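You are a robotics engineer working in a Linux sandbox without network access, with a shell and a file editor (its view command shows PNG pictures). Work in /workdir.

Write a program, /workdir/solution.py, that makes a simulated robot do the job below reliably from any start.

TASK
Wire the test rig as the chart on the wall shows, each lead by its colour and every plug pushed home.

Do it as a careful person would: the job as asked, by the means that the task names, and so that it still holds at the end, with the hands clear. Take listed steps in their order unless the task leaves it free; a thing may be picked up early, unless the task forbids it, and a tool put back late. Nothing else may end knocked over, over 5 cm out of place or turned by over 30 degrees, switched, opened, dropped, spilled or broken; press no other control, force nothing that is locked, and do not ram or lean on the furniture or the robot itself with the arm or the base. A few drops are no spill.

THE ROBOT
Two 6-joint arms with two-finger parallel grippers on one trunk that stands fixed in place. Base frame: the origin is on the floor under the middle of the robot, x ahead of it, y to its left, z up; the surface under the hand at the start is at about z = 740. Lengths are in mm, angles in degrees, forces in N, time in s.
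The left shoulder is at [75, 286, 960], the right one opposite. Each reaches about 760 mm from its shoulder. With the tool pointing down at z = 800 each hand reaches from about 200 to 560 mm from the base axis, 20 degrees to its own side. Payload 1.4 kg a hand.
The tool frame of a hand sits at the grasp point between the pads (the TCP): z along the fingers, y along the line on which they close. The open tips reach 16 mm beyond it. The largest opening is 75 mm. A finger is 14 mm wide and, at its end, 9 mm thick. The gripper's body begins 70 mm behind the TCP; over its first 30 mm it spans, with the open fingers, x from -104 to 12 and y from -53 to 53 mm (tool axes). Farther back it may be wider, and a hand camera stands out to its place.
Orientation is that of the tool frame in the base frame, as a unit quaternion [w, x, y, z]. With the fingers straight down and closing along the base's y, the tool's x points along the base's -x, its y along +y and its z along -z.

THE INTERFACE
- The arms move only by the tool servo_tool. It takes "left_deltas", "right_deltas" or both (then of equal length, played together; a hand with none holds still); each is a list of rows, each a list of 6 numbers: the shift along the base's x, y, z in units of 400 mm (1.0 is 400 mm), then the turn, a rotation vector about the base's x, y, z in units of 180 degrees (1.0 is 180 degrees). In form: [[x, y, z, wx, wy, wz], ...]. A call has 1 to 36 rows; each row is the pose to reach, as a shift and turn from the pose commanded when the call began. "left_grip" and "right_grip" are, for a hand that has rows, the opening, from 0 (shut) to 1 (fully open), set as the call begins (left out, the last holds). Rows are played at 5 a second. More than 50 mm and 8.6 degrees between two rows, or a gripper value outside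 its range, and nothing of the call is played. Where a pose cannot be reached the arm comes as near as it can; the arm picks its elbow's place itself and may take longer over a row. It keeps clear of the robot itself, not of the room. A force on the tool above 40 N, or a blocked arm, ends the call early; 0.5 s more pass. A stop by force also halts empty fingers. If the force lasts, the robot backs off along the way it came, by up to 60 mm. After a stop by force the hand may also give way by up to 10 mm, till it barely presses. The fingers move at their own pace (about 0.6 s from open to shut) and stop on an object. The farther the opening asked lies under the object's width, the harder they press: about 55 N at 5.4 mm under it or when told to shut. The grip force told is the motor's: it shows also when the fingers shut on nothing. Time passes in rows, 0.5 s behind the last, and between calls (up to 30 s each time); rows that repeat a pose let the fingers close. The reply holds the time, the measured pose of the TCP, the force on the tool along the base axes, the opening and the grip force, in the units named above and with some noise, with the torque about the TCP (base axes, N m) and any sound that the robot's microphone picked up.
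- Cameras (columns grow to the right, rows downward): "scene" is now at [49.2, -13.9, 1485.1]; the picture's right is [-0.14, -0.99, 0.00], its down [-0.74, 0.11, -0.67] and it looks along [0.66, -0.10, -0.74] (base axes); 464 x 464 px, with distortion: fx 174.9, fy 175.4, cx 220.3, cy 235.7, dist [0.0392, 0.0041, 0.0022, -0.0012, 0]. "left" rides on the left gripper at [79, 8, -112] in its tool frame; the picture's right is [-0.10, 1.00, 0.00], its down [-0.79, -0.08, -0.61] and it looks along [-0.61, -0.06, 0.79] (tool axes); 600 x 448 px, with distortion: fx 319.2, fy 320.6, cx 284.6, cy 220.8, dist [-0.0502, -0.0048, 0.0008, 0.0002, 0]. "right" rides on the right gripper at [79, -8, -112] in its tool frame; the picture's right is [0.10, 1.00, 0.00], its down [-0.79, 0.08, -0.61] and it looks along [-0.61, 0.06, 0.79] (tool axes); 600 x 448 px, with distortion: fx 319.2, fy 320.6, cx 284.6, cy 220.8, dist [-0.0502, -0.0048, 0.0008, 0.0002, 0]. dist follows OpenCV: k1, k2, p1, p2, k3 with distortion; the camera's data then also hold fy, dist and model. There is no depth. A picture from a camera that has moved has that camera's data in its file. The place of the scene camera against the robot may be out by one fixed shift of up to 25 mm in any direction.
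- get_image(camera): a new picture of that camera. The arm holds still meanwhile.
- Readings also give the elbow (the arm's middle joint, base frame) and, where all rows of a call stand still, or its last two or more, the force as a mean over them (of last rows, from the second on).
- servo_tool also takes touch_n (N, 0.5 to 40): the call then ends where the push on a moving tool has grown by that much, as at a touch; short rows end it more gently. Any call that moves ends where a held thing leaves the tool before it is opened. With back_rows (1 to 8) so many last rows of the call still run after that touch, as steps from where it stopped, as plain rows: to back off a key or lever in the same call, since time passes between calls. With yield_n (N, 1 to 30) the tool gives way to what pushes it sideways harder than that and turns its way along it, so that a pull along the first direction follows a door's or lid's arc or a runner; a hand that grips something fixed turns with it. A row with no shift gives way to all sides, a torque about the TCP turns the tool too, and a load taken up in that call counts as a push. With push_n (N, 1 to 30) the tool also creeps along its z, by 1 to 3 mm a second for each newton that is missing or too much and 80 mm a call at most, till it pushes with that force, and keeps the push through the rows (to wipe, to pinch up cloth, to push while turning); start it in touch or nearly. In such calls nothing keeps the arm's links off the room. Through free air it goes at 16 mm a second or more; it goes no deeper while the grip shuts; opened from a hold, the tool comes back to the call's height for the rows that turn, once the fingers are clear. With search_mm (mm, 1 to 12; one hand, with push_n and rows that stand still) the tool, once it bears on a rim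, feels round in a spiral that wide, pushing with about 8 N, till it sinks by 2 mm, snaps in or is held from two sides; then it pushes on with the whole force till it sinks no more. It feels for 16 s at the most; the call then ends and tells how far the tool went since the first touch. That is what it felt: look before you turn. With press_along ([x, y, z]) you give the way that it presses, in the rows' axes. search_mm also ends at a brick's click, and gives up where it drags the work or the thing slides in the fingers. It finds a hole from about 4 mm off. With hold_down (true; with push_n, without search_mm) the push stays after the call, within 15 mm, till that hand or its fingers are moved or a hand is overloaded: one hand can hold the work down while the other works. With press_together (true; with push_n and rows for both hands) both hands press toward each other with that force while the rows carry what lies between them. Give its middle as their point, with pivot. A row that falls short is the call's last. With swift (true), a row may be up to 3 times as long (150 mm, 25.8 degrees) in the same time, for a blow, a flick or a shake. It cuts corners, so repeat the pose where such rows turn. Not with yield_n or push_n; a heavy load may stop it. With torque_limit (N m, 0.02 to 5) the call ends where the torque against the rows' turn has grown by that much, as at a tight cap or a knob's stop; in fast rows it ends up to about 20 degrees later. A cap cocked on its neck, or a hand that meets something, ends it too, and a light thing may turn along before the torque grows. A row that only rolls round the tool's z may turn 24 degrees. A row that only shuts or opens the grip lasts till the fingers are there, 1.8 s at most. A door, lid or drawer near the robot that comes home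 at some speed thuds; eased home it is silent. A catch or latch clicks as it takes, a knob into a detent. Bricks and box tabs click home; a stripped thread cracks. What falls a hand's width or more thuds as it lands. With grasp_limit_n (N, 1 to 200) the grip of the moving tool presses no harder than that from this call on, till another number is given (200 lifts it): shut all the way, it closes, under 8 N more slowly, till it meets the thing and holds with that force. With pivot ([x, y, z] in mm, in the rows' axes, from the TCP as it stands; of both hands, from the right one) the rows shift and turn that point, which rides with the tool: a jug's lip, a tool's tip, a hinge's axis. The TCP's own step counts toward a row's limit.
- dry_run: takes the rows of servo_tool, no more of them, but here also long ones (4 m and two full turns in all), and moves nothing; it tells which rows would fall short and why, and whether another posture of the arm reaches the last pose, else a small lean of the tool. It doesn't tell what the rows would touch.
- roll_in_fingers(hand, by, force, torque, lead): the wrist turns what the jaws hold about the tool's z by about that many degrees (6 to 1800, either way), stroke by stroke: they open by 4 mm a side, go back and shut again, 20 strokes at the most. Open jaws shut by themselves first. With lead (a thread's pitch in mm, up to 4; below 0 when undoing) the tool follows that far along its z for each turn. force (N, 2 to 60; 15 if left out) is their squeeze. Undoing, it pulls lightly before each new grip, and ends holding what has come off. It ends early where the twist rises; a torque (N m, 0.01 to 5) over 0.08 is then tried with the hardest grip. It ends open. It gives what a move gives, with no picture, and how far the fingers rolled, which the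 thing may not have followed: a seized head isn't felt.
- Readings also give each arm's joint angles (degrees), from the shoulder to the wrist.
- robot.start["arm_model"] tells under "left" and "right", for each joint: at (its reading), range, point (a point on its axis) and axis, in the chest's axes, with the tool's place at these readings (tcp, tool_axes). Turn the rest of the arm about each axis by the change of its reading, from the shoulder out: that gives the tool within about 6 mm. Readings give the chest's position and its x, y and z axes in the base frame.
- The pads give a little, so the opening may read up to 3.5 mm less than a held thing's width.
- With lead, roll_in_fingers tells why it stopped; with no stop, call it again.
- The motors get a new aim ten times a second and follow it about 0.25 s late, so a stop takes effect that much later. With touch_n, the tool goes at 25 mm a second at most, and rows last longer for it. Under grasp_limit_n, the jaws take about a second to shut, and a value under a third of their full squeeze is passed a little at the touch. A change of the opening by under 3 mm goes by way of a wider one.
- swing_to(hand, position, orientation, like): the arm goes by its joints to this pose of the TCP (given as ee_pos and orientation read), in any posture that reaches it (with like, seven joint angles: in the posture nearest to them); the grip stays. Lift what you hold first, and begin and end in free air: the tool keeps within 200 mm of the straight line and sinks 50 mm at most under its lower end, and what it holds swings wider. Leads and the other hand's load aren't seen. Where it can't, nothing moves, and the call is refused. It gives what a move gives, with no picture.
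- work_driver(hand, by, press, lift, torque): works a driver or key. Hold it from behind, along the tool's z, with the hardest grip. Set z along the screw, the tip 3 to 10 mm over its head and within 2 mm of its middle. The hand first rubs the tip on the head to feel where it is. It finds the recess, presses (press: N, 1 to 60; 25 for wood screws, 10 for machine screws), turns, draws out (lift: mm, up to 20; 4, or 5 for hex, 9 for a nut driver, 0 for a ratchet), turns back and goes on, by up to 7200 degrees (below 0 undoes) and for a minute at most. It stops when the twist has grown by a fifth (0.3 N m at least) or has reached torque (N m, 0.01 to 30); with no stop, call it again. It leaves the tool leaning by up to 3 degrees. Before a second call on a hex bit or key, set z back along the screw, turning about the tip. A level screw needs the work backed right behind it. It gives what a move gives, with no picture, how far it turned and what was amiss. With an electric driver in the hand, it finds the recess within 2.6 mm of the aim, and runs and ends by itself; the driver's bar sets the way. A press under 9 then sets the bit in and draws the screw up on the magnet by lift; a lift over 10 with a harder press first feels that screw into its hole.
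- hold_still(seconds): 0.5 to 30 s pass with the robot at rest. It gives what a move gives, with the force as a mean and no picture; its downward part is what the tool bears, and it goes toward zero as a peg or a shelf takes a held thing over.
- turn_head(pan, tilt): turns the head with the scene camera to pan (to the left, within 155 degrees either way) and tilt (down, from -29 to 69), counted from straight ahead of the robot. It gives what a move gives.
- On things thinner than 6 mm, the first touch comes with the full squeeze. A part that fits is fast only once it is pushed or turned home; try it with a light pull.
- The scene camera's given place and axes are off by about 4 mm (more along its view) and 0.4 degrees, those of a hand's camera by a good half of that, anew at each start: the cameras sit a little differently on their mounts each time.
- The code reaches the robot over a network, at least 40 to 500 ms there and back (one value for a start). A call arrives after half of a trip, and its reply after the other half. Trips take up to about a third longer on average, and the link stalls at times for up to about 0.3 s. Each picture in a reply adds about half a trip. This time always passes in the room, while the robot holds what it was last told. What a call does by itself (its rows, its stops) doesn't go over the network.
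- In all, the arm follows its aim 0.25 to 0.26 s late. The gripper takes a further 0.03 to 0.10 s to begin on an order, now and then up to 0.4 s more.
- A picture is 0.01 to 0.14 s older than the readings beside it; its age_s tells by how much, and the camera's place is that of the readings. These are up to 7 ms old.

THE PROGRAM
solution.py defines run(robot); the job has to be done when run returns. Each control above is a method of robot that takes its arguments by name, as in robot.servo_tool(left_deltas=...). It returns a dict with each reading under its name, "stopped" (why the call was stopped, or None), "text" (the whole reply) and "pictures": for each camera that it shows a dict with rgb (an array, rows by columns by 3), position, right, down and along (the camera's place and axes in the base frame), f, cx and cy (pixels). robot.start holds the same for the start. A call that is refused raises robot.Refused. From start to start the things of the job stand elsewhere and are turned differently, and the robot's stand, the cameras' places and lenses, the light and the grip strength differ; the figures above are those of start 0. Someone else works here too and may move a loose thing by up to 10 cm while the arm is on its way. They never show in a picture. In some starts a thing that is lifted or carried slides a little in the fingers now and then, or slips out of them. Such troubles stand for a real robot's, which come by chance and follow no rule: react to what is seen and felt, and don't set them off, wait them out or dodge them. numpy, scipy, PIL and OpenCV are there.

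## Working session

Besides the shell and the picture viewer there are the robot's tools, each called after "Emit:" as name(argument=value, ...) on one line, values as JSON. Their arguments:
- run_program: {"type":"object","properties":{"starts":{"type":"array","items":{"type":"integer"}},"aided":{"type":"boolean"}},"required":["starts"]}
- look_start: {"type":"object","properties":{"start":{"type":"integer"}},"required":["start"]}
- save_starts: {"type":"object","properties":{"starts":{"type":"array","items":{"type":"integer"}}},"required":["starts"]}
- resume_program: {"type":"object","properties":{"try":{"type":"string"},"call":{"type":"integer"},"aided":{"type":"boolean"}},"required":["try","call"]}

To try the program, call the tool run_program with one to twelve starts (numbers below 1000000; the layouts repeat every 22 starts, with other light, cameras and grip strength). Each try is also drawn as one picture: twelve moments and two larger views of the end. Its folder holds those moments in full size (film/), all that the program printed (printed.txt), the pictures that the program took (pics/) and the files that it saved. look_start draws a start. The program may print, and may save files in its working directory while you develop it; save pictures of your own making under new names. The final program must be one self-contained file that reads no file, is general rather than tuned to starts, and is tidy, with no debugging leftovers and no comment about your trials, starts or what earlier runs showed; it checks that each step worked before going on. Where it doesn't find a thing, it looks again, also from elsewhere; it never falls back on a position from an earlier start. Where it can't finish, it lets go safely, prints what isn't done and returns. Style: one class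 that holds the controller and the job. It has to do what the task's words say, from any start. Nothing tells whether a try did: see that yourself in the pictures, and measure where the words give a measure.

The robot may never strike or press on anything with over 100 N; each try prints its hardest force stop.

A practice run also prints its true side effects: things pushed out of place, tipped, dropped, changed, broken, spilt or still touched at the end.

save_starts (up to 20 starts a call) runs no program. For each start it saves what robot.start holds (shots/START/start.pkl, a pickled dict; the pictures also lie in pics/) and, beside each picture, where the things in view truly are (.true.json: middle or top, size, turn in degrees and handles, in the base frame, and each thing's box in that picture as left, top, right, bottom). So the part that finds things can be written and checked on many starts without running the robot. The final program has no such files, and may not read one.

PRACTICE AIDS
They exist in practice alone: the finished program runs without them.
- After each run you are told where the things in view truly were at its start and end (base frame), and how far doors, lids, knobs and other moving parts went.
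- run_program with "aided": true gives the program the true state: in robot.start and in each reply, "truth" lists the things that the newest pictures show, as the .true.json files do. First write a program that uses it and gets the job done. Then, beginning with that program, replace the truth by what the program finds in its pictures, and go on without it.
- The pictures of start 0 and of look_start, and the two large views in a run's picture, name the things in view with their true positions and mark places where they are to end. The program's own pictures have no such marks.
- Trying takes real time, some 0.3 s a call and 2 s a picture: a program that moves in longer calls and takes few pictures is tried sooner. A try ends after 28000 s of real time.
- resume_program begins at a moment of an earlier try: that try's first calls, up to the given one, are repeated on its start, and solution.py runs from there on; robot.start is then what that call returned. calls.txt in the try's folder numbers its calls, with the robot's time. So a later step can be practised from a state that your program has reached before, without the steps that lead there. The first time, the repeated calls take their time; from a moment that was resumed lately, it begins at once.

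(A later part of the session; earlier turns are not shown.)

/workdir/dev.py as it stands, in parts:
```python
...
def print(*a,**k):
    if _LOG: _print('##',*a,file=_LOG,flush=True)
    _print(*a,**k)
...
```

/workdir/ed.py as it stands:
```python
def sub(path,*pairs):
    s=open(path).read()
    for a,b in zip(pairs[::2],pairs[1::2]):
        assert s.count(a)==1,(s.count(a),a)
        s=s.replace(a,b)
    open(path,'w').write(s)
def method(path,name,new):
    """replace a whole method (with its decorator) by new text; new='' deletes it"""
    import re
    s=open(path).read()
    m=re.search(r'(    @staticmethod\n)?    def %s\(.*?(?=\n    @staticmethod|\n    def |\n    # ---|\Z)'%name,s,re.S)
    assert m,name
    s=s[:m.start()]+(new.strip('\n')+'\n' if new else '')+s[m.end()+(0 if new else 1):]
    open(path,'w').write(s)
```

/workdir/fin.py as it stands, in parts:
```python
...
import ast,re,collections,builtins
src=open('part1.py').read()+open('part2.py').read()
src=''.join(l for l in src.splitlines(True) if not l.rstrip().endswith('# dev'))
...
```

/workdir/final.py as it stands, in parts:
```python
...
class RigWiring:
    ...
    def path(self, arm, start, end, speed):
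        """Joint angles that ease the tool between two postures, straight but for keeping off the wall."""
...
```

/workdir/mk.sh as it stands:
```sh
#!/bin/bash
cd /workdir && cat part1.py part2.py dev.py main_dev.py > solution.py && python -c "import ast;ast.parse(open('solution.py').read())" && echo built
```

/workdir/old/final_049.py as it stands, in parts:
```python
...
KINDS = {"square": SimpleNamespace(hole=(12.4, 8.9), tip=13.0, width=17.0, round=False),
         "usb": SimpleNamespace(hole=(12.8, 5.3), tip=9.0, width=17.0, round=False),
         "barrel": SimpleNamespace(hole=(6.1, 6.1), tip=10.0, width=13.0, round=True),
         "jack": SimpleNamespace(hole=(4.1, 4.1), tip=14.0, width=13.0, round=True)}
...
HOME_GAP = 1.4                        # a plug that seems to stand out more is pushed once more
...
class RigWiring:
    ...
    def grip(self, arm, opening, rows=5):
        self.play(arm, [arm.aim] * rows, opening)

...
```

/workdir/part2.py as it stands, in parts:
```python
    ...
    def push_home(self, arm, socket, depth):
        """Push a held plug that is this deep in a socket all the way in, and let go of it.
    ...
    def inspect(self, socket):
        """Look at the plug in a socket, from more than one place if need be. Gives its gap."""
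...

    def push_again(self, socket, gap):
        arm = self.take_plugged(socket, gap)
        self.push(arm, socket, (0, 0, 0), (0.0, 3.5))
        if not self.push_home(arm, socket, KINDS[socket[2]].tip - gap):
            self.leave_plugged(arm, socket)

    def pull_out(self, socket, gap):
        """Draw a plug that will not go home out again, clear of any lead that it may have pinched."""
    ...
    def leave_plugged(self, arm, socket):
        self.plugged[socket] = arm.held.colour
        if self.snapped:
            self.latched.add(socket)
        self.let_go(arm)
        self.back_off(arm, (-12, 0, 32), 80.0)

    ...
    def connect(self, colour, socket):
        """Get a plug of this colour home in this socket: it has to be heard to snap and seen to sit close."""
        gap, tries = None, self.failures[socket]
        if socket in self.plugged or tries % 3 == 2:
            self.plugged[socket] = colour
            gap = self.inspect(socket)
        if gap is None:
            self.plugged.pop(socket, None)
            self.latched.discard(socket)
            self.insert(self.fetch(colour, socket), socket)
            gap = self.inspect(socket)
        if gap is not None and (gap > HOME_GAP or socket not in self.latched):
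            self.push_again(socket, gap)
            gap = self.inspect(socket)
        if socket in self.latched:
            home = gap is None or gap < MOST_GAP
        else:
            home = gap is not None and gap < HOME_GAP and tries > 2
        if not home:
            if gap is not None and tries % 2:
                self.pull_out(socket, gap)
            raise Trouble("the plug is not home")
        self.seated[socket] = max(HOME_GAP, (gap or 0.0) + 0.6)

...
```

Emit:
run_program(starts=[1013,1015,1017,1019,1021,1023,1025,1027,1029,1031,1033], aided=false)

```text
start 1013: the program ran to its end; ended at 822 s after 395 calls; force stops 0; side effects: none; picture: runs/049_start1013/film.png
truly, at the start (base frame, mm): red lead middle [233.0, 205.0, 743.0]; red plug middle [232.0, 380.0, 746.0], turned 0.0 degrees; red plug middle [233.0, 31.0, 746.0], turned -180.0 degrees; yellow lead middle [335.0, 202.0, 743.0]; yellow plug middle [316.0, 377.0, 746.0], turned 6.0 degrees; yellow plug middle [355.0, 26.0, 746.0], turned -174.0 degrees; blue lead middle [426.0, 196.0, 743.0]; blue plug middle [452.0, 370.0, 746.0], turned -8.0 degrees; blue plug middle [401.0, 21.0, 746.0], turned 172.0 degrees; green lead middle [293.0, -207.0, 743.0]; green plug middle [298.0, -31.0, 746.0], turned -2.0 degrees; green plug middle [288.0, -384.0, 746.0], turned 178.0 degrees; white lead middle [352.0, -243.0, 743.0]; white plug middle [364.0, -69.0, 746.0], turned -4.0 degrees; white plug middle [340.0, -417.0, 746.0], turned 176.0 degrees; purple lead middle [439.0, -228.0, 743.0]
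truly, at the end (base frame, mm): red lead middle [425.0, 245.0, 770.0]; red plug middle [494.0, 372.0, 782.0], turned -89.0 degrees; red plug middle [494.0, 120.0, 782.0], turned -91.0 degrees; yellow lead middle [432.0, 160.0, 773.0]; yellow plug middle [495.0, 290.0, 782.0], turned -90.0 degrees; yellow plug middle [495.0, 41.0, 783.0], turned -91.0 degrees; blue lead middle [405.0, 146.0, 762.0]; blue plug middle [495.0, 208.0, 782.0], turned -90.0 degrees; blue plug middle [495.0, 80.0, 782.0], turned -90.0 degrees; green lead middle [408.0, -125.0, 765.0]; green plug middle [495.0, -40.0, 782.0], turned -89.0 degrees; green plug middle [495.0, -208.0, 782.0], turned -90.0 degrees; white lead middle [416.0, -186.0, 765.0]; white plug middle [493.0, -80.0, 783.0], turned -90.0 degrees; white plug middle [493.0, -289.0, 782.0], turned -91.0 degrees; purple lead middle [429.0, -247.0, 767.0]
All plugs are home.

start 1015: the program ran to its end; ended at 806 s after 408 calls; force stops 0; side effects: none; picture: runs/049_start1015/film.png
truly, at the start (base frame, mm): red lead middle [301.0, -16.0, 743.0]; red plug middle [299.0, 159.0, 746.0], turned 1.0 degrees; red plug middle [303.0, -191.0, 746.0], turned -179.0 degrees; yellow lead middle [456.0, 6.0, 746.0]; yellow plug middle [469.0, 182.0, 746.0], turned -5.0 degrees; yellow plug middle [441.0, -169.0, 746.0], turned 175.0 degrees; blue lead middle [408.0, 81.0, 743.0]; blue plug middle [375.0, 254.0, 746.0], turned 11.0 degrees; blue plug middle [442.0, -92.0, 746.0], turned -169.0 degrees; green lead middle [259.0, -380.0, 743.0]; green plug middle [257.0, -204.0, 746.0], turned 0.0 degrees; green plug middle [260.0, -557.0, 746.0], turned -180.0 degrees; white lead middle [339.0, -304.0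, 743.0]; white plug middle [338.0, -129.0, 746.0], turned 0.0 degrees; white plug middle [340.0, -478.0, 746.0], turned -180.0 degrees; purple lead middle [410.0, -365.0, 743.0]
truly, at the end (base frame, mm): red lead middle [427.0, 97.0, 772.0]; red plug middle [494.0, 222.0, 782.0], turned -90.0 degrees; red plug middle [493.0, -29.0, 783.0], turned -92.0 degrees; yellow lead middle [430.0, 13.0, 772.0]; yellow plug middle [495.0, 140.0, 782.0], turned -89.0 degrees; yellow plug middle [495.0, -109.0, 783.0], turned -91.0 degrees; blue lead middle [405.0, -2.0, 762.0]; blue plug middle [495.0, 58.0, 782.0], turned -90.0 degrees; blue plug middle [495.0, -70.0, 782.0], turned -90.0 degrees; green lead middle [408.0, -274.0, 765.0]; green plug middle [495.0, -190.0, 782.0], turned -89.0 degrees; green plug middle [495.0, -358.0, 782.0], turned -91.0 degrees; white lead middle [416.0, -336.0, 765.0]; white plug middle [494.0, -230.0, 782.0], turned -89.0 degrees; white plug middle [493.0, -439.0, 782.0], turned -92.0 degrees; purple lead middle [429.0, -397.0, 767.0]
All plugs are home.

start 1017: the program ran to its end; ended at 838 s after 424 calls; force stops 0; side effects: none; picture: runs/049_start1017/film.png
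truly, at the start (base frame, mm): red lead middle [251.0, 93.0, 743.0]; red plug middle [260.0, 268.0, 746.0], turned -3.0 degrees; red plug middle [242.0, -81.0, 746.0], turned 177.0 degrees; yellow lead middle [347.0, 82.0, 743.0]; yellow plug middle [363.0, 258.0, 746.0], turned -5.0 degrees; yellow plug middle [331.0, -94.0, 746.0], turned 175.0 degrees; blue lead middle [428.0, 66.0, 743.0]; blue plug middle [447.0, 241.0, 746.0], turned -6.0 degrees; blue plug middle [409.0, -110.0, 746.0], turned 174.0 degrees; green lead middle [241.0, -340.0, 743.0]; green plug middle [246.0, -164.0, 746.0], turned -2.0 degrees; green plug middle [235.0, -517.0, 746.0], turned 178.0 degrees; white lead middle [336.0, -337.0, 743.0]; white plug middle [331.0, -162.0, 746.0], turned 2.0 degrees; white plug middle [340.0, -511.0, 746.0], turned -178.0 degrees; purple lead middle [401.0, -375.0, 743.0]
truly, at the end (base frame, mm): red lead middle [425.0, 95.0, 770.0]; red plug middle [494.0, 222.0, 782.0], turned -90.0 degrees; red plug middle [494.0, -30.0, 782.0], turned -91.0 degrees; yellow lead middle [432.0, 11.0, 773.0]; yellow plug middle [495.0, 140.0, 782.0], turned -90.0 degrees; yellow plug middle [495.0, -109.0, 783.0], turned -92.0 degrees; blue lead middle [405.0, -3.0, 761.0]; blue plug middle [495.0, 59.0, 782.0], turned -91.0 degrees; blue plug middle [495.0, -70.0, 782.0], turned -90.0 degrees; green lead middle [408.0, -274.0, 765.0]; green plug middle [495.0, -190.0, 783.0], turned -89.0 degrees; green plug middle [495.0, -358.0, 783.0], turned -91.0 degrees; white lead middle [416.0, -337.0, 764.0]; white plug middle [493.0, -230.0, 781.0], turned -90.0 degrees; white plug middle [494.0, -440.0, 782.0], turned -90.0 degrees; purple lead middle [429.0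, -397.0, 767.0]
All plugs are home.

start 1019: the program ran to its end; ended at 801 s after 402 calls; force stops 0; side effects: none; picture: runs/049_start1019/film.png
truly, at the start (base frame, mm): red lead middle [285.0, 138.0, 743.0]; red plug middle [266.0, 312.0, 746.0], turned 6.0 degrees; red plug middle [304.0, -36.0, 746.0], turned -174.0 degrees; yellow lead middle [347.0, 188.0, 743.0]; yellow plug middle [354.0, 365.0, 746.0], turned -2.0 degrees; yellow plug middle [340.0, 12.0, 746.0], turned 178.0 degrees; blue lead middle [428.0, 145.0, 743.0]; blue plug middle [409.0, 320.0, 746.0], turned 6.0 degrees; blue plug middle [447.0, -31.0, 746.0], turned -174.0 degrees; green lead middle [288.0, -277.0, 743.0]; green plug middle [291.0, -101.0, 746.0], turned -1.0 degrees; green plug middle [285.0, -454.0, 746.0], turned 179.0 degrees; white lead middle [398.0, -291.0, 743.0]; white plug middle [449.0, -124.0, 746.0], turned -17.0 degrees; white plug middle [346.0, -457.0, 746.0], turned 163.0 degrees; purple lead middle [299.0, -208.0, 747.0]
truly, at the end (base frame, mm): red lead middle [425.0, 195.0, 770.0]; red plug middle [494.0, 322.0, 782.0], turned -90.0 degrees; red plug middle [494.0, 70.0, 782.0], turned -91.0 degrees; yellow lead middle [432.0, 111.0, 773.0]; yellow plug middle [495.0, 240.0, 782.0], turned -90.0 degrees; yellow plug middle [495.0, -10.0, 783.0], turned -90.0 degrees; blue lead middle [405.0, 98.0, 761.0]; blue plug middle [495.0, 158.0, 782.0], turned -90.0 degrees; blue plug middle [495.0, 30.0, 782.0], turned -90.0 degrees; green lead middle [408.0, -176.0, 767.0]; green plug middle [495.0, -90.0, 782.0], turned -90.0 degrees; green plug middle [496.0, -258.0, 782.0], turned -90.0 degrees; white lead middle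 [417.0, -237.0, 761.0]; white plug middle [493.0, -130.0, 782.0], turned -89.0 degrees; white plug middle [494.0, -340.0, 782.0], turned -90.0 degrees; purple lead middle [425.0, -292.0, 772.0]
All plugs are home.

start 1021: the program ran to its end; ended at 1036 s after 473 calls; force stops 0; side effects: none; picture: runs/049_start1021/film.png
truly, at the start (base frame, mm): red lead middle [397.0, 126.0, 743.0]; red plug middle [329.0, 278.0, 746.0], turned 37.0 degrees; red plug middle [403.0, -43.0, 746.0], turned 174.0 degrees; yellow lead middle [372.0, 173.0, 744.0]; yellow plug middle [383.0, 347.0, 746.0], turned -3.0 degrees; yellow plug middle [367.0, -2.0, 746.0], turned 178.0 degrees; blue lead middle [463.0, 182.0, 743.0]; blue plug middle [484.0, 357.0, 746.0], turned -7.0 degrees; blue plug middle [441.0, 7.0, 746.0], turned 173.0 degrees; green lead middle [331.0, -284.0, 743.0]; green plug middle [341.0, -108.0, 746.0], turned -3.0 degrees; green plug middle [321.0, -460.0, 746.0], turned 177.0 degrees; white lead middle [505.0, -282.0, 743.0]; white plug middle [515.0, -108.0, 746.0], turned -3.0 degrees; white plug middle [495.0, -456.0, 746.0], turned 177.0 degrees; purple lead middle [432.0, -261.0, 743.0]
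truly, at the end (base frame, mm): red lead middle [475.0, 194.0, 771.0]; red plug middle [543.0, 322.0, 783.0], turned -89.0 degrees; red plug middle [544.0, 70.0, 782.0], turned -90.0 degrees; yellow lead middle [482.0, 111.0, 772.0]; yellow plug middle [545.0, 240.0, 782.0], turned -90.0 degrees; yellow plug middle [545.0, -10.0, 782.0], turned -90.0 degrees; blue lead middle [456.0, 97.0, 761.0]; blue plug middle [545.0, 158.0, 782.0], turned -90.0 degrees; blue plug middle [545.0, 30.0, 782.0], turned -90.0 degrees; green lead middle [459.0, -175.0, 764.0]; green plug middle [545.0, -90.0, 783.0], turned -89.0 degrees; green plug middle [545.0, -258.0, 783.0], turned -90.0 degrees; white lead middle [468.0, -236.0, 764.0]; white plug middle [543.0, -130.0, 782.0], turned -89.0 degrees; white plug middle [543.0, -340.0, 782.0], turned -91.0 degrees; purple lead middle [478.0, -296.0, 767.0]
white plug for USB: the white plug does not sit right in the fingers
All plugs are home.

start 1023: the program ran to its end; ended at 915 s after 429 calls; force stops 0; side effects: none; picture: runs/049_start1023/film.png
truly, at the start (base frame, mm): red lead middle [215.0, 160.0, 743.0]; red plug middle [243.0, -12.0, 746.0], turned -171.0 degrees; yellow lead middle [277.0, 156.0, 743.0]; yellow plug middle [277.0, 333.0, 746.0], turned 0.0 degrees; yellow plug middle [277.0, -20.0, 746.0], turned 180.0 degrees; blue lead middle [398.0, 122.0, 743.0]; blue plug middle [394.0, 298.0, 746.0], turned 1.0 degrees; blue plug middle [401.0, -55.0, 746.0], turned -179.0 degrees; green lead middle [213.0, -274.0, 743.0]; green plug middle [188.0, -99.0, 746.0], turned 8.0 degrees; green plug middle [237.0, -448.0, 746.0], turned -172.0 degrees; white lead middle [274.0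, -263.0, 743.0]; white plug middle [265.0, -89.0, 746.0], turned 3.0 degrees; white plug middle [284.0, -437.0, 746.0], turned -177.0 degrees; purple lead middle [351.0, -270.0, 743.0]; purple plug middle [313.0, -97.0, 746.0], turned 12.0 degrees
truly, at the end (base frame, mm): red lead middle [375.0, 194.0, 771.0]; red plug middle [444.0, 322.0, 782.0], turned -89.0 degrees; red plug middle [444.0, 70.0, 782.0], turned -90.0 degrees; yellow lead middle [382.0, 111.0, 773.0]; yellow plug middle [445.0, 240.0, 782.0], turned -90.0 degrees; yellow plug middle [445.0, -10.0, 782.0], turned -91.0 degrees; blue lead middle [355.0, 98.0, 761.0]; blue plug middle [445.0, 158.0, 783.0], turned -90.0 degrees; blue plug middle [445.0, 30.0, 782.0], turned -90.0 degrees; green lead middle [357.0, -178.0, 763.0]; green plug middle [445.0, -90.0, 782.0], turned -89.0 degrees; green plug middle [445.0, -258.0, 782.0], turned -89.0 degrees; white lead middle [370.0, -245.0, 768.0]; white plug middle [443.0, -131.0, 783.0], turned -89.0 degrees; white plug middle [443.0, -340.0, 782.0], turned -91.0 degrees; purple lead middle [379.0, -297.0, 767.0]
All plugs are home.

start 1025: the program ran to its end; ended at 872 s after 446 calls; force stops 0; side effects: none; picture: runs/049_start1025/film.png
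truly, at the start (base frame, mm): red lead middle [217.0, 39.0, 743.0]; red plug middle [224.0, 213.0, 746.0], turned -2.0 degrees; red plug middle [210.0, -136.0, 746.0], turned 178.0 degrees; yellow lead middle [287.0, 107.0, 743.0]; yellow plug middle [275.0, 283.0, 746.0], turned 4.0 degrees; yellow plug middle [299.0, -69.0, 746.0], turned -176.0 degrees; blue lead middle [394.0, 117.0, 743.0]; blue plug middle [391.0, 293.0, 746.0], turned 1.0 degrees; blue plug middle [396.0, -60.0, 746.0], turned -179.0 degrees; green lead middle [233.0, -334.0, 743.0]; green plug middle [256.0, -159.0, 746.0], turned -8.0 degrees; green plug middle [210.0, -509.0, 746.0], turned 172.0 degrees; white lead middle [283.0, -335.0, 743.0]; white plug middle [313.0, -163.0, 746.0], turned -10.0 degrees; white plug middle [253.0, -507.0, 746.0], turned 170.0 degrees; purple lead middle [372.0, -332.0, 743.0]
truly, at the end (base frame, mm): red lead middle [377.0, 144.0, 773.0]; red plug middle [444.0, 272.0, 782.0], turned -90.0 degrees; red plug middle [444.0, 20.0, 782.0], turned -90.0 degrees; yellow lead middle [376.0, 64.0, 771.0]; yellow plug middle [445.0, 190.0, 782.0], turned -89.0 degrees; yellow plug middle [445.0, -60.0, 782.0], turned -90.0 degrees; blue lead middle [355.0, 48.0, 761.0]; blue plug middle [445.0, 108.0, 782.0], turned -90.0 degrees; blue plug middle [445.0, -20.0, 782.0], turned -90.0 degrees; green lead middle [358.0, -224.0, 765.0]; green plug middle [445.0, -140.0, 782.0], turned -90.0 degrees; green plug middle [445.0, -308.0, 782.0], turned -91.0 degrees; white lead middle [366.0, -287.0, 765.0]; white plug middle [443.0, -180.0, 782.0], turned -90.0 degrees; white plug middle [443.0, -390.0, 782.0], turned -90.0 degrees; purple lead middle [379.0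, -347.0, 766.0]
All plugs are home.

start 1027: the program ran to its end; ended at 843 s after 429 calls; force stops 0; side effects: none; picture: runs/049_start1027/film.png
truly, at the start (base frame, mm): red lead middle [265.0, 150.0, 743.0]; red plug middle [292.0, 322.0, 746.0], turned -9.0 degrees; red plug middle [238.0, -23.0, 746.0], turned 171.0 degrees; yellow lead middle [346.0, 197.0, 743.0]; yellow plug middle [355.0, 373.0, 746.0], turned -3.0 degrees; yellow plug middle [337.0, 21.0, 746.0], turned 177.0 degrees; blue lead middle [436.0, 82.0, 743.0]; blue plug middle [409.0, 256.0, 746.0], turned 9.0 degrees; blue plug middle [463.0, -93.0, 746.0], turned -171.0 degrees; green lead middle [328.0, -185.0, 746.0]; green plug middle [394.0, -21.0, 746.0], turned -21.0 degrees; green plug middle [268.0, -351.0, 746.0], turned 159.0 degrees; white lead middle [345.0, -269.0, 743.0]; white plug middle [366.0, -96.0, 746.0], turned -7.0 degrees; white plug middle [324.0, -442.0, 746.0], turned 173.0 degrees; purple lead middle [431.0, -269.0, 743.0]
truly, at the end (base frame, mm): red lead middle [427.0, 194.0, 770.0]; red plug middle [493.0, 322.0, 781.0], turned -89.0 degrees; red plug middle [494.0, 70.0, 782.0], turned -90.0 degrees; yellow lead middle [426.0, 116.0, 771.0]; yellow plug middle [495.0, 240.0, 782.0], turned -90.0 degrees; yellow plug middle [495.0, -9.0, 782.0], turned -91.0 degrees; blue lead middle [405.0, 97.0, 761.0]; blue plug middle [495.0, 158.0, 782.0], turned -90.0 degrees; blue plug middle [495.0, 30.0, 782.0], turned -90.0 degrees; green lead middle [409.0, -173.0, 765.0]; green plug middle [495.0, -90.0, 781.0], turned -90.0 degrees; green plug middle [495.0, -258.0, 783.0], turned -89.0 degrees; white lead middle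 [416.0, -237.0, 766.0]; white plug middle [493.0, -130.0, 782.0], turned -90.0 degrees; white plug middle [494.0, -340.0, 782.0], turned -90.0 degrees; purple lead middle [431.0, -297.0, 763.0]
All plugs are home.

start 1029: the program ran to its end; ended at 923 s after 408 calls; force stops 0; side effects: none; picture: runs/049_start1029/film.png
truly, at the start (base frame, mm): red lead middle [369.0, 135.0, 743.0]; red plug middle [364.0, 310.0, 746.0], turned 2.0 degrees; red plug middle [374.0, -40.0, 746.0], turned -178.0 degrees; yellow lead middle [459.0, 32.0, 743.0]; yellow plug middle [421.0, 205.0, 746.0], turned 15.0 degrees; yellow plug middle [514.0, -135.0, 746.0], turned -165.0 degrees; blue lead middle [462.0, 140.0, 743.0]; blue plug middle [443.0, 316.0, 746.0], turned 6.0 degrees; blue plug middle [481.0, -35.0, 746.0], turned -174.0 degrees; green lead middle [309.0, -305.0, 743.0]; green plug middle [293.0, -129.0, 746.0], turned 5.0 degrees; green plug middle [325.0, -481.0, 746.0], turned -175.0 degrees; white lead middle [391.0, -279.0, 743.0]; white plug middle [370.0, -106.0, 746.0], turned 7.0 degrees; white plug middle [412.0, -452.0, 746.0], turned -173.0 degrees; purple lead middle [453.0, -335.0, 743.0]
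truly, at the end (base frame, mm): red lead middle [477.0, 146.0, 772.0]; red plug middle [543.0, 272.0, 782.0], turned -90.0 degrees; red plug middle [544.0, 21.0, 783.0], turned -92.0 degrees; yellow lead middle [481.0, 64.0, 761.0]; yellow plug middle [545.0, 190.0, 783.0], turned -91.0 degrees; yellow plug middle [545.0, -60.0, 781.0], turned -91.0 degrees; blue lead middle [455.0, 47.0, 762.0]; blue plug middle [545.0, 108.0, 782.0], turned -90.0 degrees; blue plug middle [545.0, -20.0, 782.0], turned -90.0 degrees; green lead middle [458.0, -224.0, 764.0]; green plug middle [545.0, -140.0, 782.0], turned -89.0 degrees; green plug middle [545.0, -308.0, 782.0], turned -91.0 degrees; white lead middle [466.0, -287.0, 765.0]; white plug middle [543.0, -180.0, 782.0], turned -89.0 degrees; white plug middle [544.0, -390.0, 782.0], turned -90.0 degrees; purple lead middle [479.0, -347.0, 767.0]
All plugs are home.

start 1031: the program ran to its end; ended at 1135 s after 512 calls; force stops 0; side effects: none; picture: runs/049_start1031/film.png
truly, at the start (base frame, mm): red lead middle [227.0, 189.0, 743.0]; red plug middle [244.0, 363.0, 746.0], turned -6.0 degrees; red plug middle [210.0, 15.0, 746.0], turned 174.0 degrees; yellow lead middle [355.0, 115.0, 747.0]; yellow plug middle [310.0, 287.0, 746.0], turned 15.0 degrees; yellow plug middle [399.0, -55.0, 746.0], turned -165.0 degrees; blue lead middle [369.0, 192.0, 743.0]; blue plug middle [356.0, 368.0, 746.0], turned 4.0 degrees; blue plug middle [381.0, 16.0, 746.0], turned -176.0 degrees; green lead middle [218.0, -258.0, 743.0]; green plug middle [247.0, -84.0, 746.0], turned -10.0 degrees; green plug middle [189.0, -432.0, 746.0], turned 170.0 degrees; white lead middle [304.0, -178.0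, 743.0]; white plug middle [327.0, -5.0, 746.0], turned -7.0 degrees; white plug middle [281.0, -351.0, 746.0], turned 173.0 degrees; purple lead middle [355.0, -251.0, 743.0]
truly, at the end (base frame, mm): red lead middle [380.0, 195.0, 765.0]; red plug middle [444.0, 322.0, 782.0], turned -90.0 degrees; red plug middle [443.0, 70.0, 782.0], turned -91.0 degrees; yellow lead middle [380.0, 117.0, 762.0]; yellow plug middle [445.0, 240.0, 782.0], turned -90.0 degrees; yellow plug middle [445.0, -9.0, 782.0], turned -92.0 degrees; blue lead middle [355.0, 98.0, 763.0]; blue plug middle [445.0, 158.0, 782.0], turned -90.0 degrees; blue plug middle [445.0, 31.0, 783.0], turned -91.0 degrees; green lead middle [357.0, -175.0, 766.0]; green plug middle [445.0, -90.0, 782.0], turned -90.0 degrees; green plug middle [445.0, -258.0, 782.0], turned -90.0 degrees; white lead middle [367.0, -233.0, 764.0]; white plug middle [443.0, -130.0, 782.0], turned -89.0 degrees; white plug middle [443.0, -340.0, 782.0], turned -91.0 degrees; purple lead middle [382.0, -298.0, 763.0]
All plugs are home.

start 1033: the program ran to its end; ended at 915 s after 406 calls; force stops 0; side effects: none; picture: runs/049_start1033/film.png
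truly, at the start (base frame, mm): red lead middle [344.0, 160.0, 743.0]; red plug middle [350.0, 335.0, 746.0], turned -2.0 degrees; red plug middle [338.0, -15.0, 746.0], turned 178.0 degrees; yellow lead middle [393.0, 186.0, 743.0]; yellow plug middle [413.0, 361.0, 746.0], turned -7.0 degrees; yellow plug middle [373.0, 10.0, 746.0], turned 173.0 degrees; blue lead middle [497.0, 132.0, 743.0]; blue plug middle [494.0, 308.0, 746.0], turned 1.0 degrees; blue plug middle [501.0, -45.0, 746.0], turned -179.0 degrees; green lead middle [331.0, -292.0, 743.0]; green plug middle [344.0, -116.0, 746.0], turned -4.0 degrees; green plug middle [319.0, -468.0, 746.0], turned 176.0 degrees; white lead middle [401.0, -263.0, 743.0]; white plug middle [389.0, -88.0, 746.0], turned 4.0 degrees; white plug middle [412.0, -437.0, 746.0], turned -176.0 degrees; purple lead middle [469.0, -232.0, 743.0]
truly, at the end (base frame, mm): red lead middle [474.0, 195.0, 770.0]; red plug middle [542.0, 322.0, 782.0], turned -89.0 degrees; red plug middle [544.0, 71.0, 782.0], turned -91.0 degrees; yellow lead middle [482.0, 111.0, 771.0]; yellow plug middle [545.0, 240.0, 781.0], turned -90.0 degrees; yellow plug middle [545.0, -9.0, 782.0], turned -91.0 degrees; blue lead middle [455.0, 99.0, 760.0]; blue plug middle [545.0, 158.0, 782.0], turned -90.0 degrees; blue plug middle [545.0, 31.0, 782.0], turned -91.0 degrees; green lead middle [458.0, -175.0, 766.0]; green plug middle [545.0, -90.0, 782.0], turned -89.0 degrees; green plug middle [545.0, -258.0, 782.0], turned -90.0 degrees; white lead middle [466.0, -237.0, 766.0]; white plug middle [543.0, -130.0, 783.0], turned -90.0 degrees; white plug middle [543.0, -340.0, 782.0], turned -91.0 degrees; purple lead middle [479.0,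 -297.0, 767.0]
All plugs are home.
```

```bash
cd /workdir && ls runs/049_start1033 && sed -n 60,63p runs/049_start1033/calls.txt | cut -c1-220; cat t4.py; ls runs/049_start1033/pics | tail -4; for d in runs/049_*; do echo $d $(grep -c snap $d/calls.txt) $(grep -c "pop" $d/calls.txt); done
```

```text
calls.txt
film
film.png
pics
printed.txt
solution.py
60 131.0 s get_image
61 136.2 s servo_tool
62 136.6 s get_image
63 138.9 s servo_tool
# montage of a final run's pictures: t4.py RUN "[call numbers]" or "over:from:to" (the views from above)
import sys,glob,json,cv2,numpy as np,os
from tools import mont
run,sel=sys.argv[1:3]; F={int(os.path.basename(f).split('_')[0]):f for f in glob.glob(f'runs/{run}/pics/*.png')}
if sel.startswith('over'):
    _,a,b=sel.split(':'); sel=[k for k in sorted(F) if int(a)<=k<=int(b) and json.load(open(F[k][:-3]+'json'))['position'][2]>960]; print(sel)
else: sel=[k for k in eval(sel) if k in F]
ims=[]
for j in sel[:16]:
    i=cv2.imread(F[j]); i=np.ascontiguousarray((255*(i[::-1,::-1][:448]/255)**.7).astype(np.uint8)); cv2.putText(i,str(j),(5,30),0,1,(0,255,255),2); ims.append(i)
n=len(ims); cv2.imwrite('tmp/a.png',mont(ims,4 if n>9 else 3 if n>4 else 2,0.55 if n>9 else 0.7 if n>4 else 1))
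451_left.json
451_left.png
453_left.json
453_left.png
runs/049_start1013 0 0
runs/049_start1015 0 0
runs/049_start1017 0 0
runs/049_start1019 0 0
runs/049_start1021 0 0
runs/049_start1023 0 0
runs/049_start1025 0 0
runs/049_start1027 0 0
runs/049_start1029 0 0
runs/049_start1031 0 0
runs/049_start1033 0 0
```

```bash
cd /workdir && cat > v1.py <<'E'
# crops of the last side views of given sockets: v1.py RUNPREFIX
import sys,glob,json,cv2,numpy as np,os
rows=[]
for d in sorted(glob.glob(f'runs/{sys.argv[1]}_*')):
    F=sorted(glob.glob(d+'/pics/*.png'),key=lambda f:int(os.path.basename(f).split('_')[0]))[-12:]
    row=[]
    for i,name in ((0,'SPK'),(3,'SND'),(11,'BAT')):
        im=cv2.imread(F[i]); im=(255*(im[::-1,::-1]/255)**.7).astype(np.uint8)
        b,g,r=[np.log(im[...,k].astype(float)+6) for k in range(3)]
        m=((r-g>0.25)&(b-g>0.35)) if name!='BAT' else ((r-g>0.7)&(b-g<0.3))
        m[:150]=0; m[400:]=0; m[:,:150]=0; m[:,480:]=0
        t=cv2.distanceTransform(m.astype(np.uint8),cv2.DIST_L2,5)
        if name=='BAT': t[:230]=0
        y,x=np.unravel_index(t.argmax(),t.shape); y=int(np.clip(y,40,400)); x=int(np.clip(x,55,540))
        c=cv2.resize(im[y-35:y+35,x-50:x+50],None,fx=2,fy=2,interpolation=cv2.INTER_CUBIC)
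        cv2.putText(c,d.split('start')[1]+' '+name,(3,14),0,0.5,(0,255,255),1); row.append(c)
    rows.append(np.hstack(row))
if len(rows)%2: rows.append(np.zeros_like(rows[0]))
cv2.imwrite('tmp/a.png',np.vstack([np.hstack(rows[i:i+2]) for i in range(0,len(rows),2)]))
E
python v1.py 049
```

```text
(no output)
```

View /workdir/tmp/a.png

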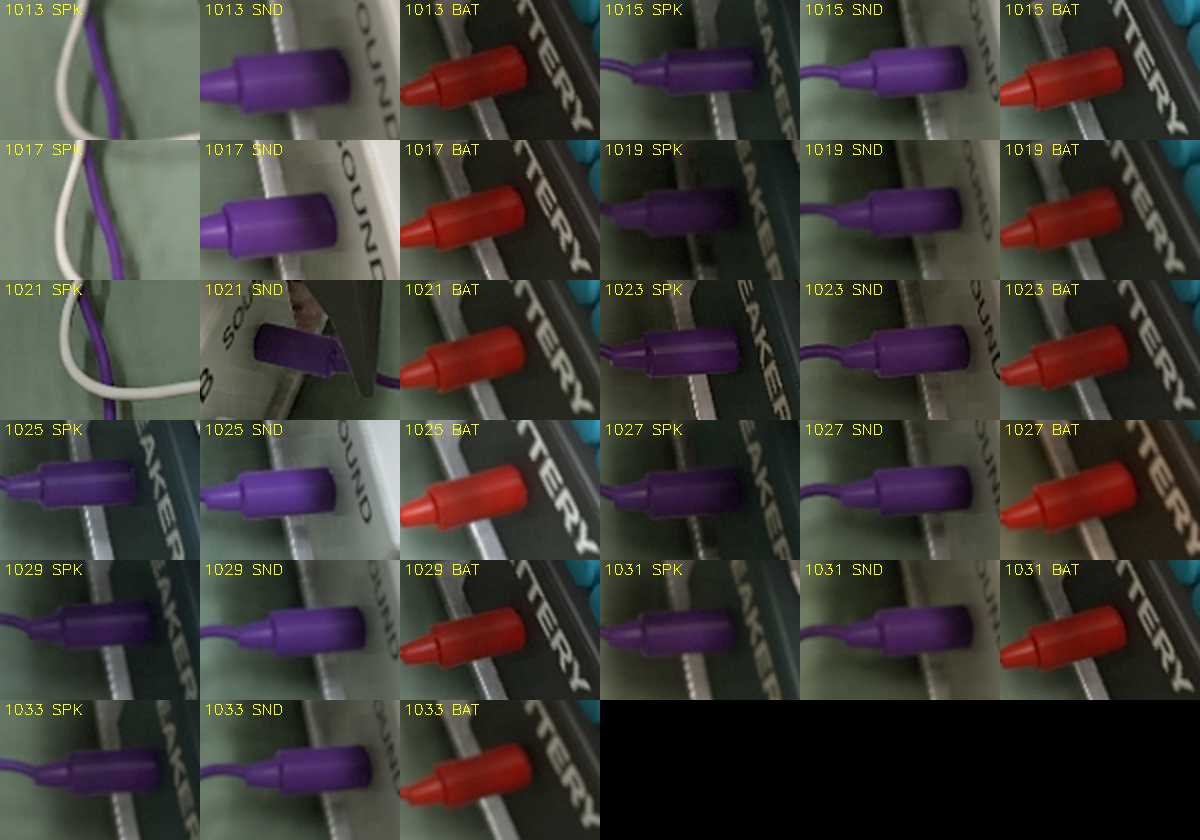

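```bash
cd /workdir && cat > tmp/q3.py <<'E'
import glob,re,collections,numpy as np
C=collections.defaultdict(collections.Counter); odd=[]
for f in sorted(glob.glob('runs/03[3-5]*/log.txt')+glob.glob('runs/04[1478]*/log.txt')):
    L=[l for l in open(f) if ' gap ' in l]; last={}
    for l in L: last[l.split(' gap ')[1].split()[0]]=l
    for s,l in last.items():
        m=re.search(r'T\[(\d+) (-?\d+) (\d+)\] (\S+) (\d+)',l)
        if not m: continue
        x=int(m.group(1))%50; fits=eval(l[l.index('['):l.index(' cover')]); g=max(fits,key=lambda t:t[1])[0]
        k={'POWER':'red','BATTERY':'red','USB':'usb','CAMERA':'usb','SOUND':'jack','SPEAKER':'jack'}.get(s,'square')
        C[k][x]+=1; C[k+' gap'][(x,round(g*2)/2)]+=1
        if x<={'red':42,'usb':42,'square':44,'jack':44}[k]: odd.append((f[5:-8],s,x,m.group(3),m.group(4),m.group(5),g))
for k in ('red','usb','square','jack'): print(k,sorted(C[k].items()))
print(sorted(C['red gap'].items()))
for o in odd: print(*o)
E
python tmp/q3.py; cat > tmp/v2.py <<'E'
import glob,cv2,numpy as np,os
ims=[]
for s in (1013,1017,1021):
    F=sorted(glob.glob(f'runs/049_start{s}/pics/*.png'),key=lambda f:int(os.path.basename(f).split('_')[0]))
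    row=[]
    for k in (-14,-13,-12):
        im=cv2.imread(F[k]); im=(255*(im[::-1,::-1]/255)**.7).astype(np.uint8)[130:370,120:480].copy(); cv2.putText(im,f'{s} {k}',(3,14),0,0.5,(0,255,255),1); row.append(im)
    ims.append(np.hstack(row))
cv2.imwrite('tmp/a.png',np.vstack(ims))
E
python tmp/v2.py
```

```text
red [(42, 1), (43, 65), (44, 96)]
usb [(43, 119), (44, 45)]
square [(18, 1), (44, 2), (45, 451), (46, 34)]
jack [(45, 1)]
[((42, 1.5), 1), ((43, -0.5), 3), ((43, 0.0), 12), ((43, 0.5), 26), ((43, 1.0), 19), ((43, 1.5), 5), ((44, -1.0), 1), ((44, -0.5), 7), ((44, 0.0), 33), ((44, 0.5), 24), ((44, 1.0), 26), ((44, 1.5), 5)]
041_start140 B 18 748 171.0 90 0.9
041_start146 JOYSTICK 44 783 -90.0 88 0.8
047_start218 JOYSTICK 44 782 -90.0 89 1.1
048_start283 BATTERY 42 781 -90.0 94 1.6
```

View /workdir/tmp/a.png

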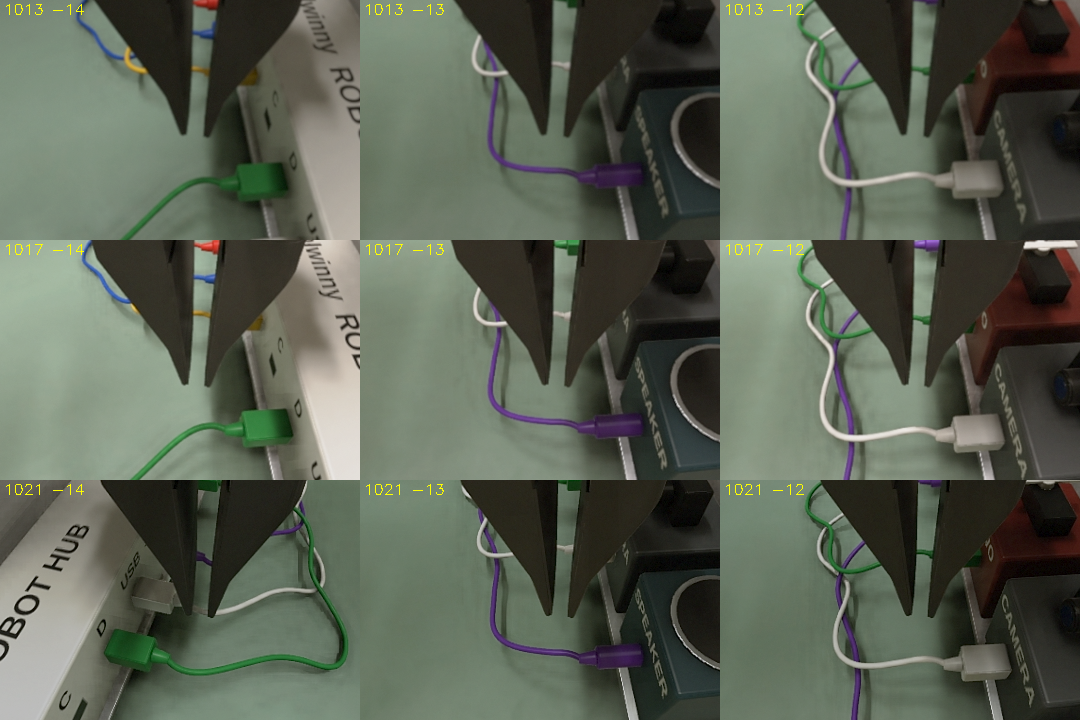

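```bash
cd /workdir && cat > tmp/e1.py <<'E'
from ed import *
sub('part2.py','''        if gap is not None and (gap > HOME_GAP or socket not in self.latched):
            self.push_again(socket, gap)
            gap = self.inspect(socket)
''','''        if gap is not None and socket not in self.latched:
            gap = self.push_again(socket, gap)
        if gap is not None and socket in self.latched and gap > HOME_GAP:
            gap = self.push_again(socket, gap)
''')
sub('part2.py','''    def push_again(self, socket, gap):
''','''    def push_again(self, socket, gap):
        """Push a plug that is in its socket with a new grip. Gives the gap that is left."""
''')
sub('part2.py','''        if not self.push_home(arm, socket, KINDS[socket[2]].tip - gap):
            self.leave_plugged(arm, socket)
''','''        if not self.push_home(arm, socket, KINDS[socket[2]].tip - gap):
            self.leave_plugged(arm, socket)
        return self.inspect(socket)
''')
E
PYTHONPATH=. python tmp/e1.py && python fin.py && ./mk.sh
```

```text
1941 lines; over 100: 106 over 110: 0
built
```

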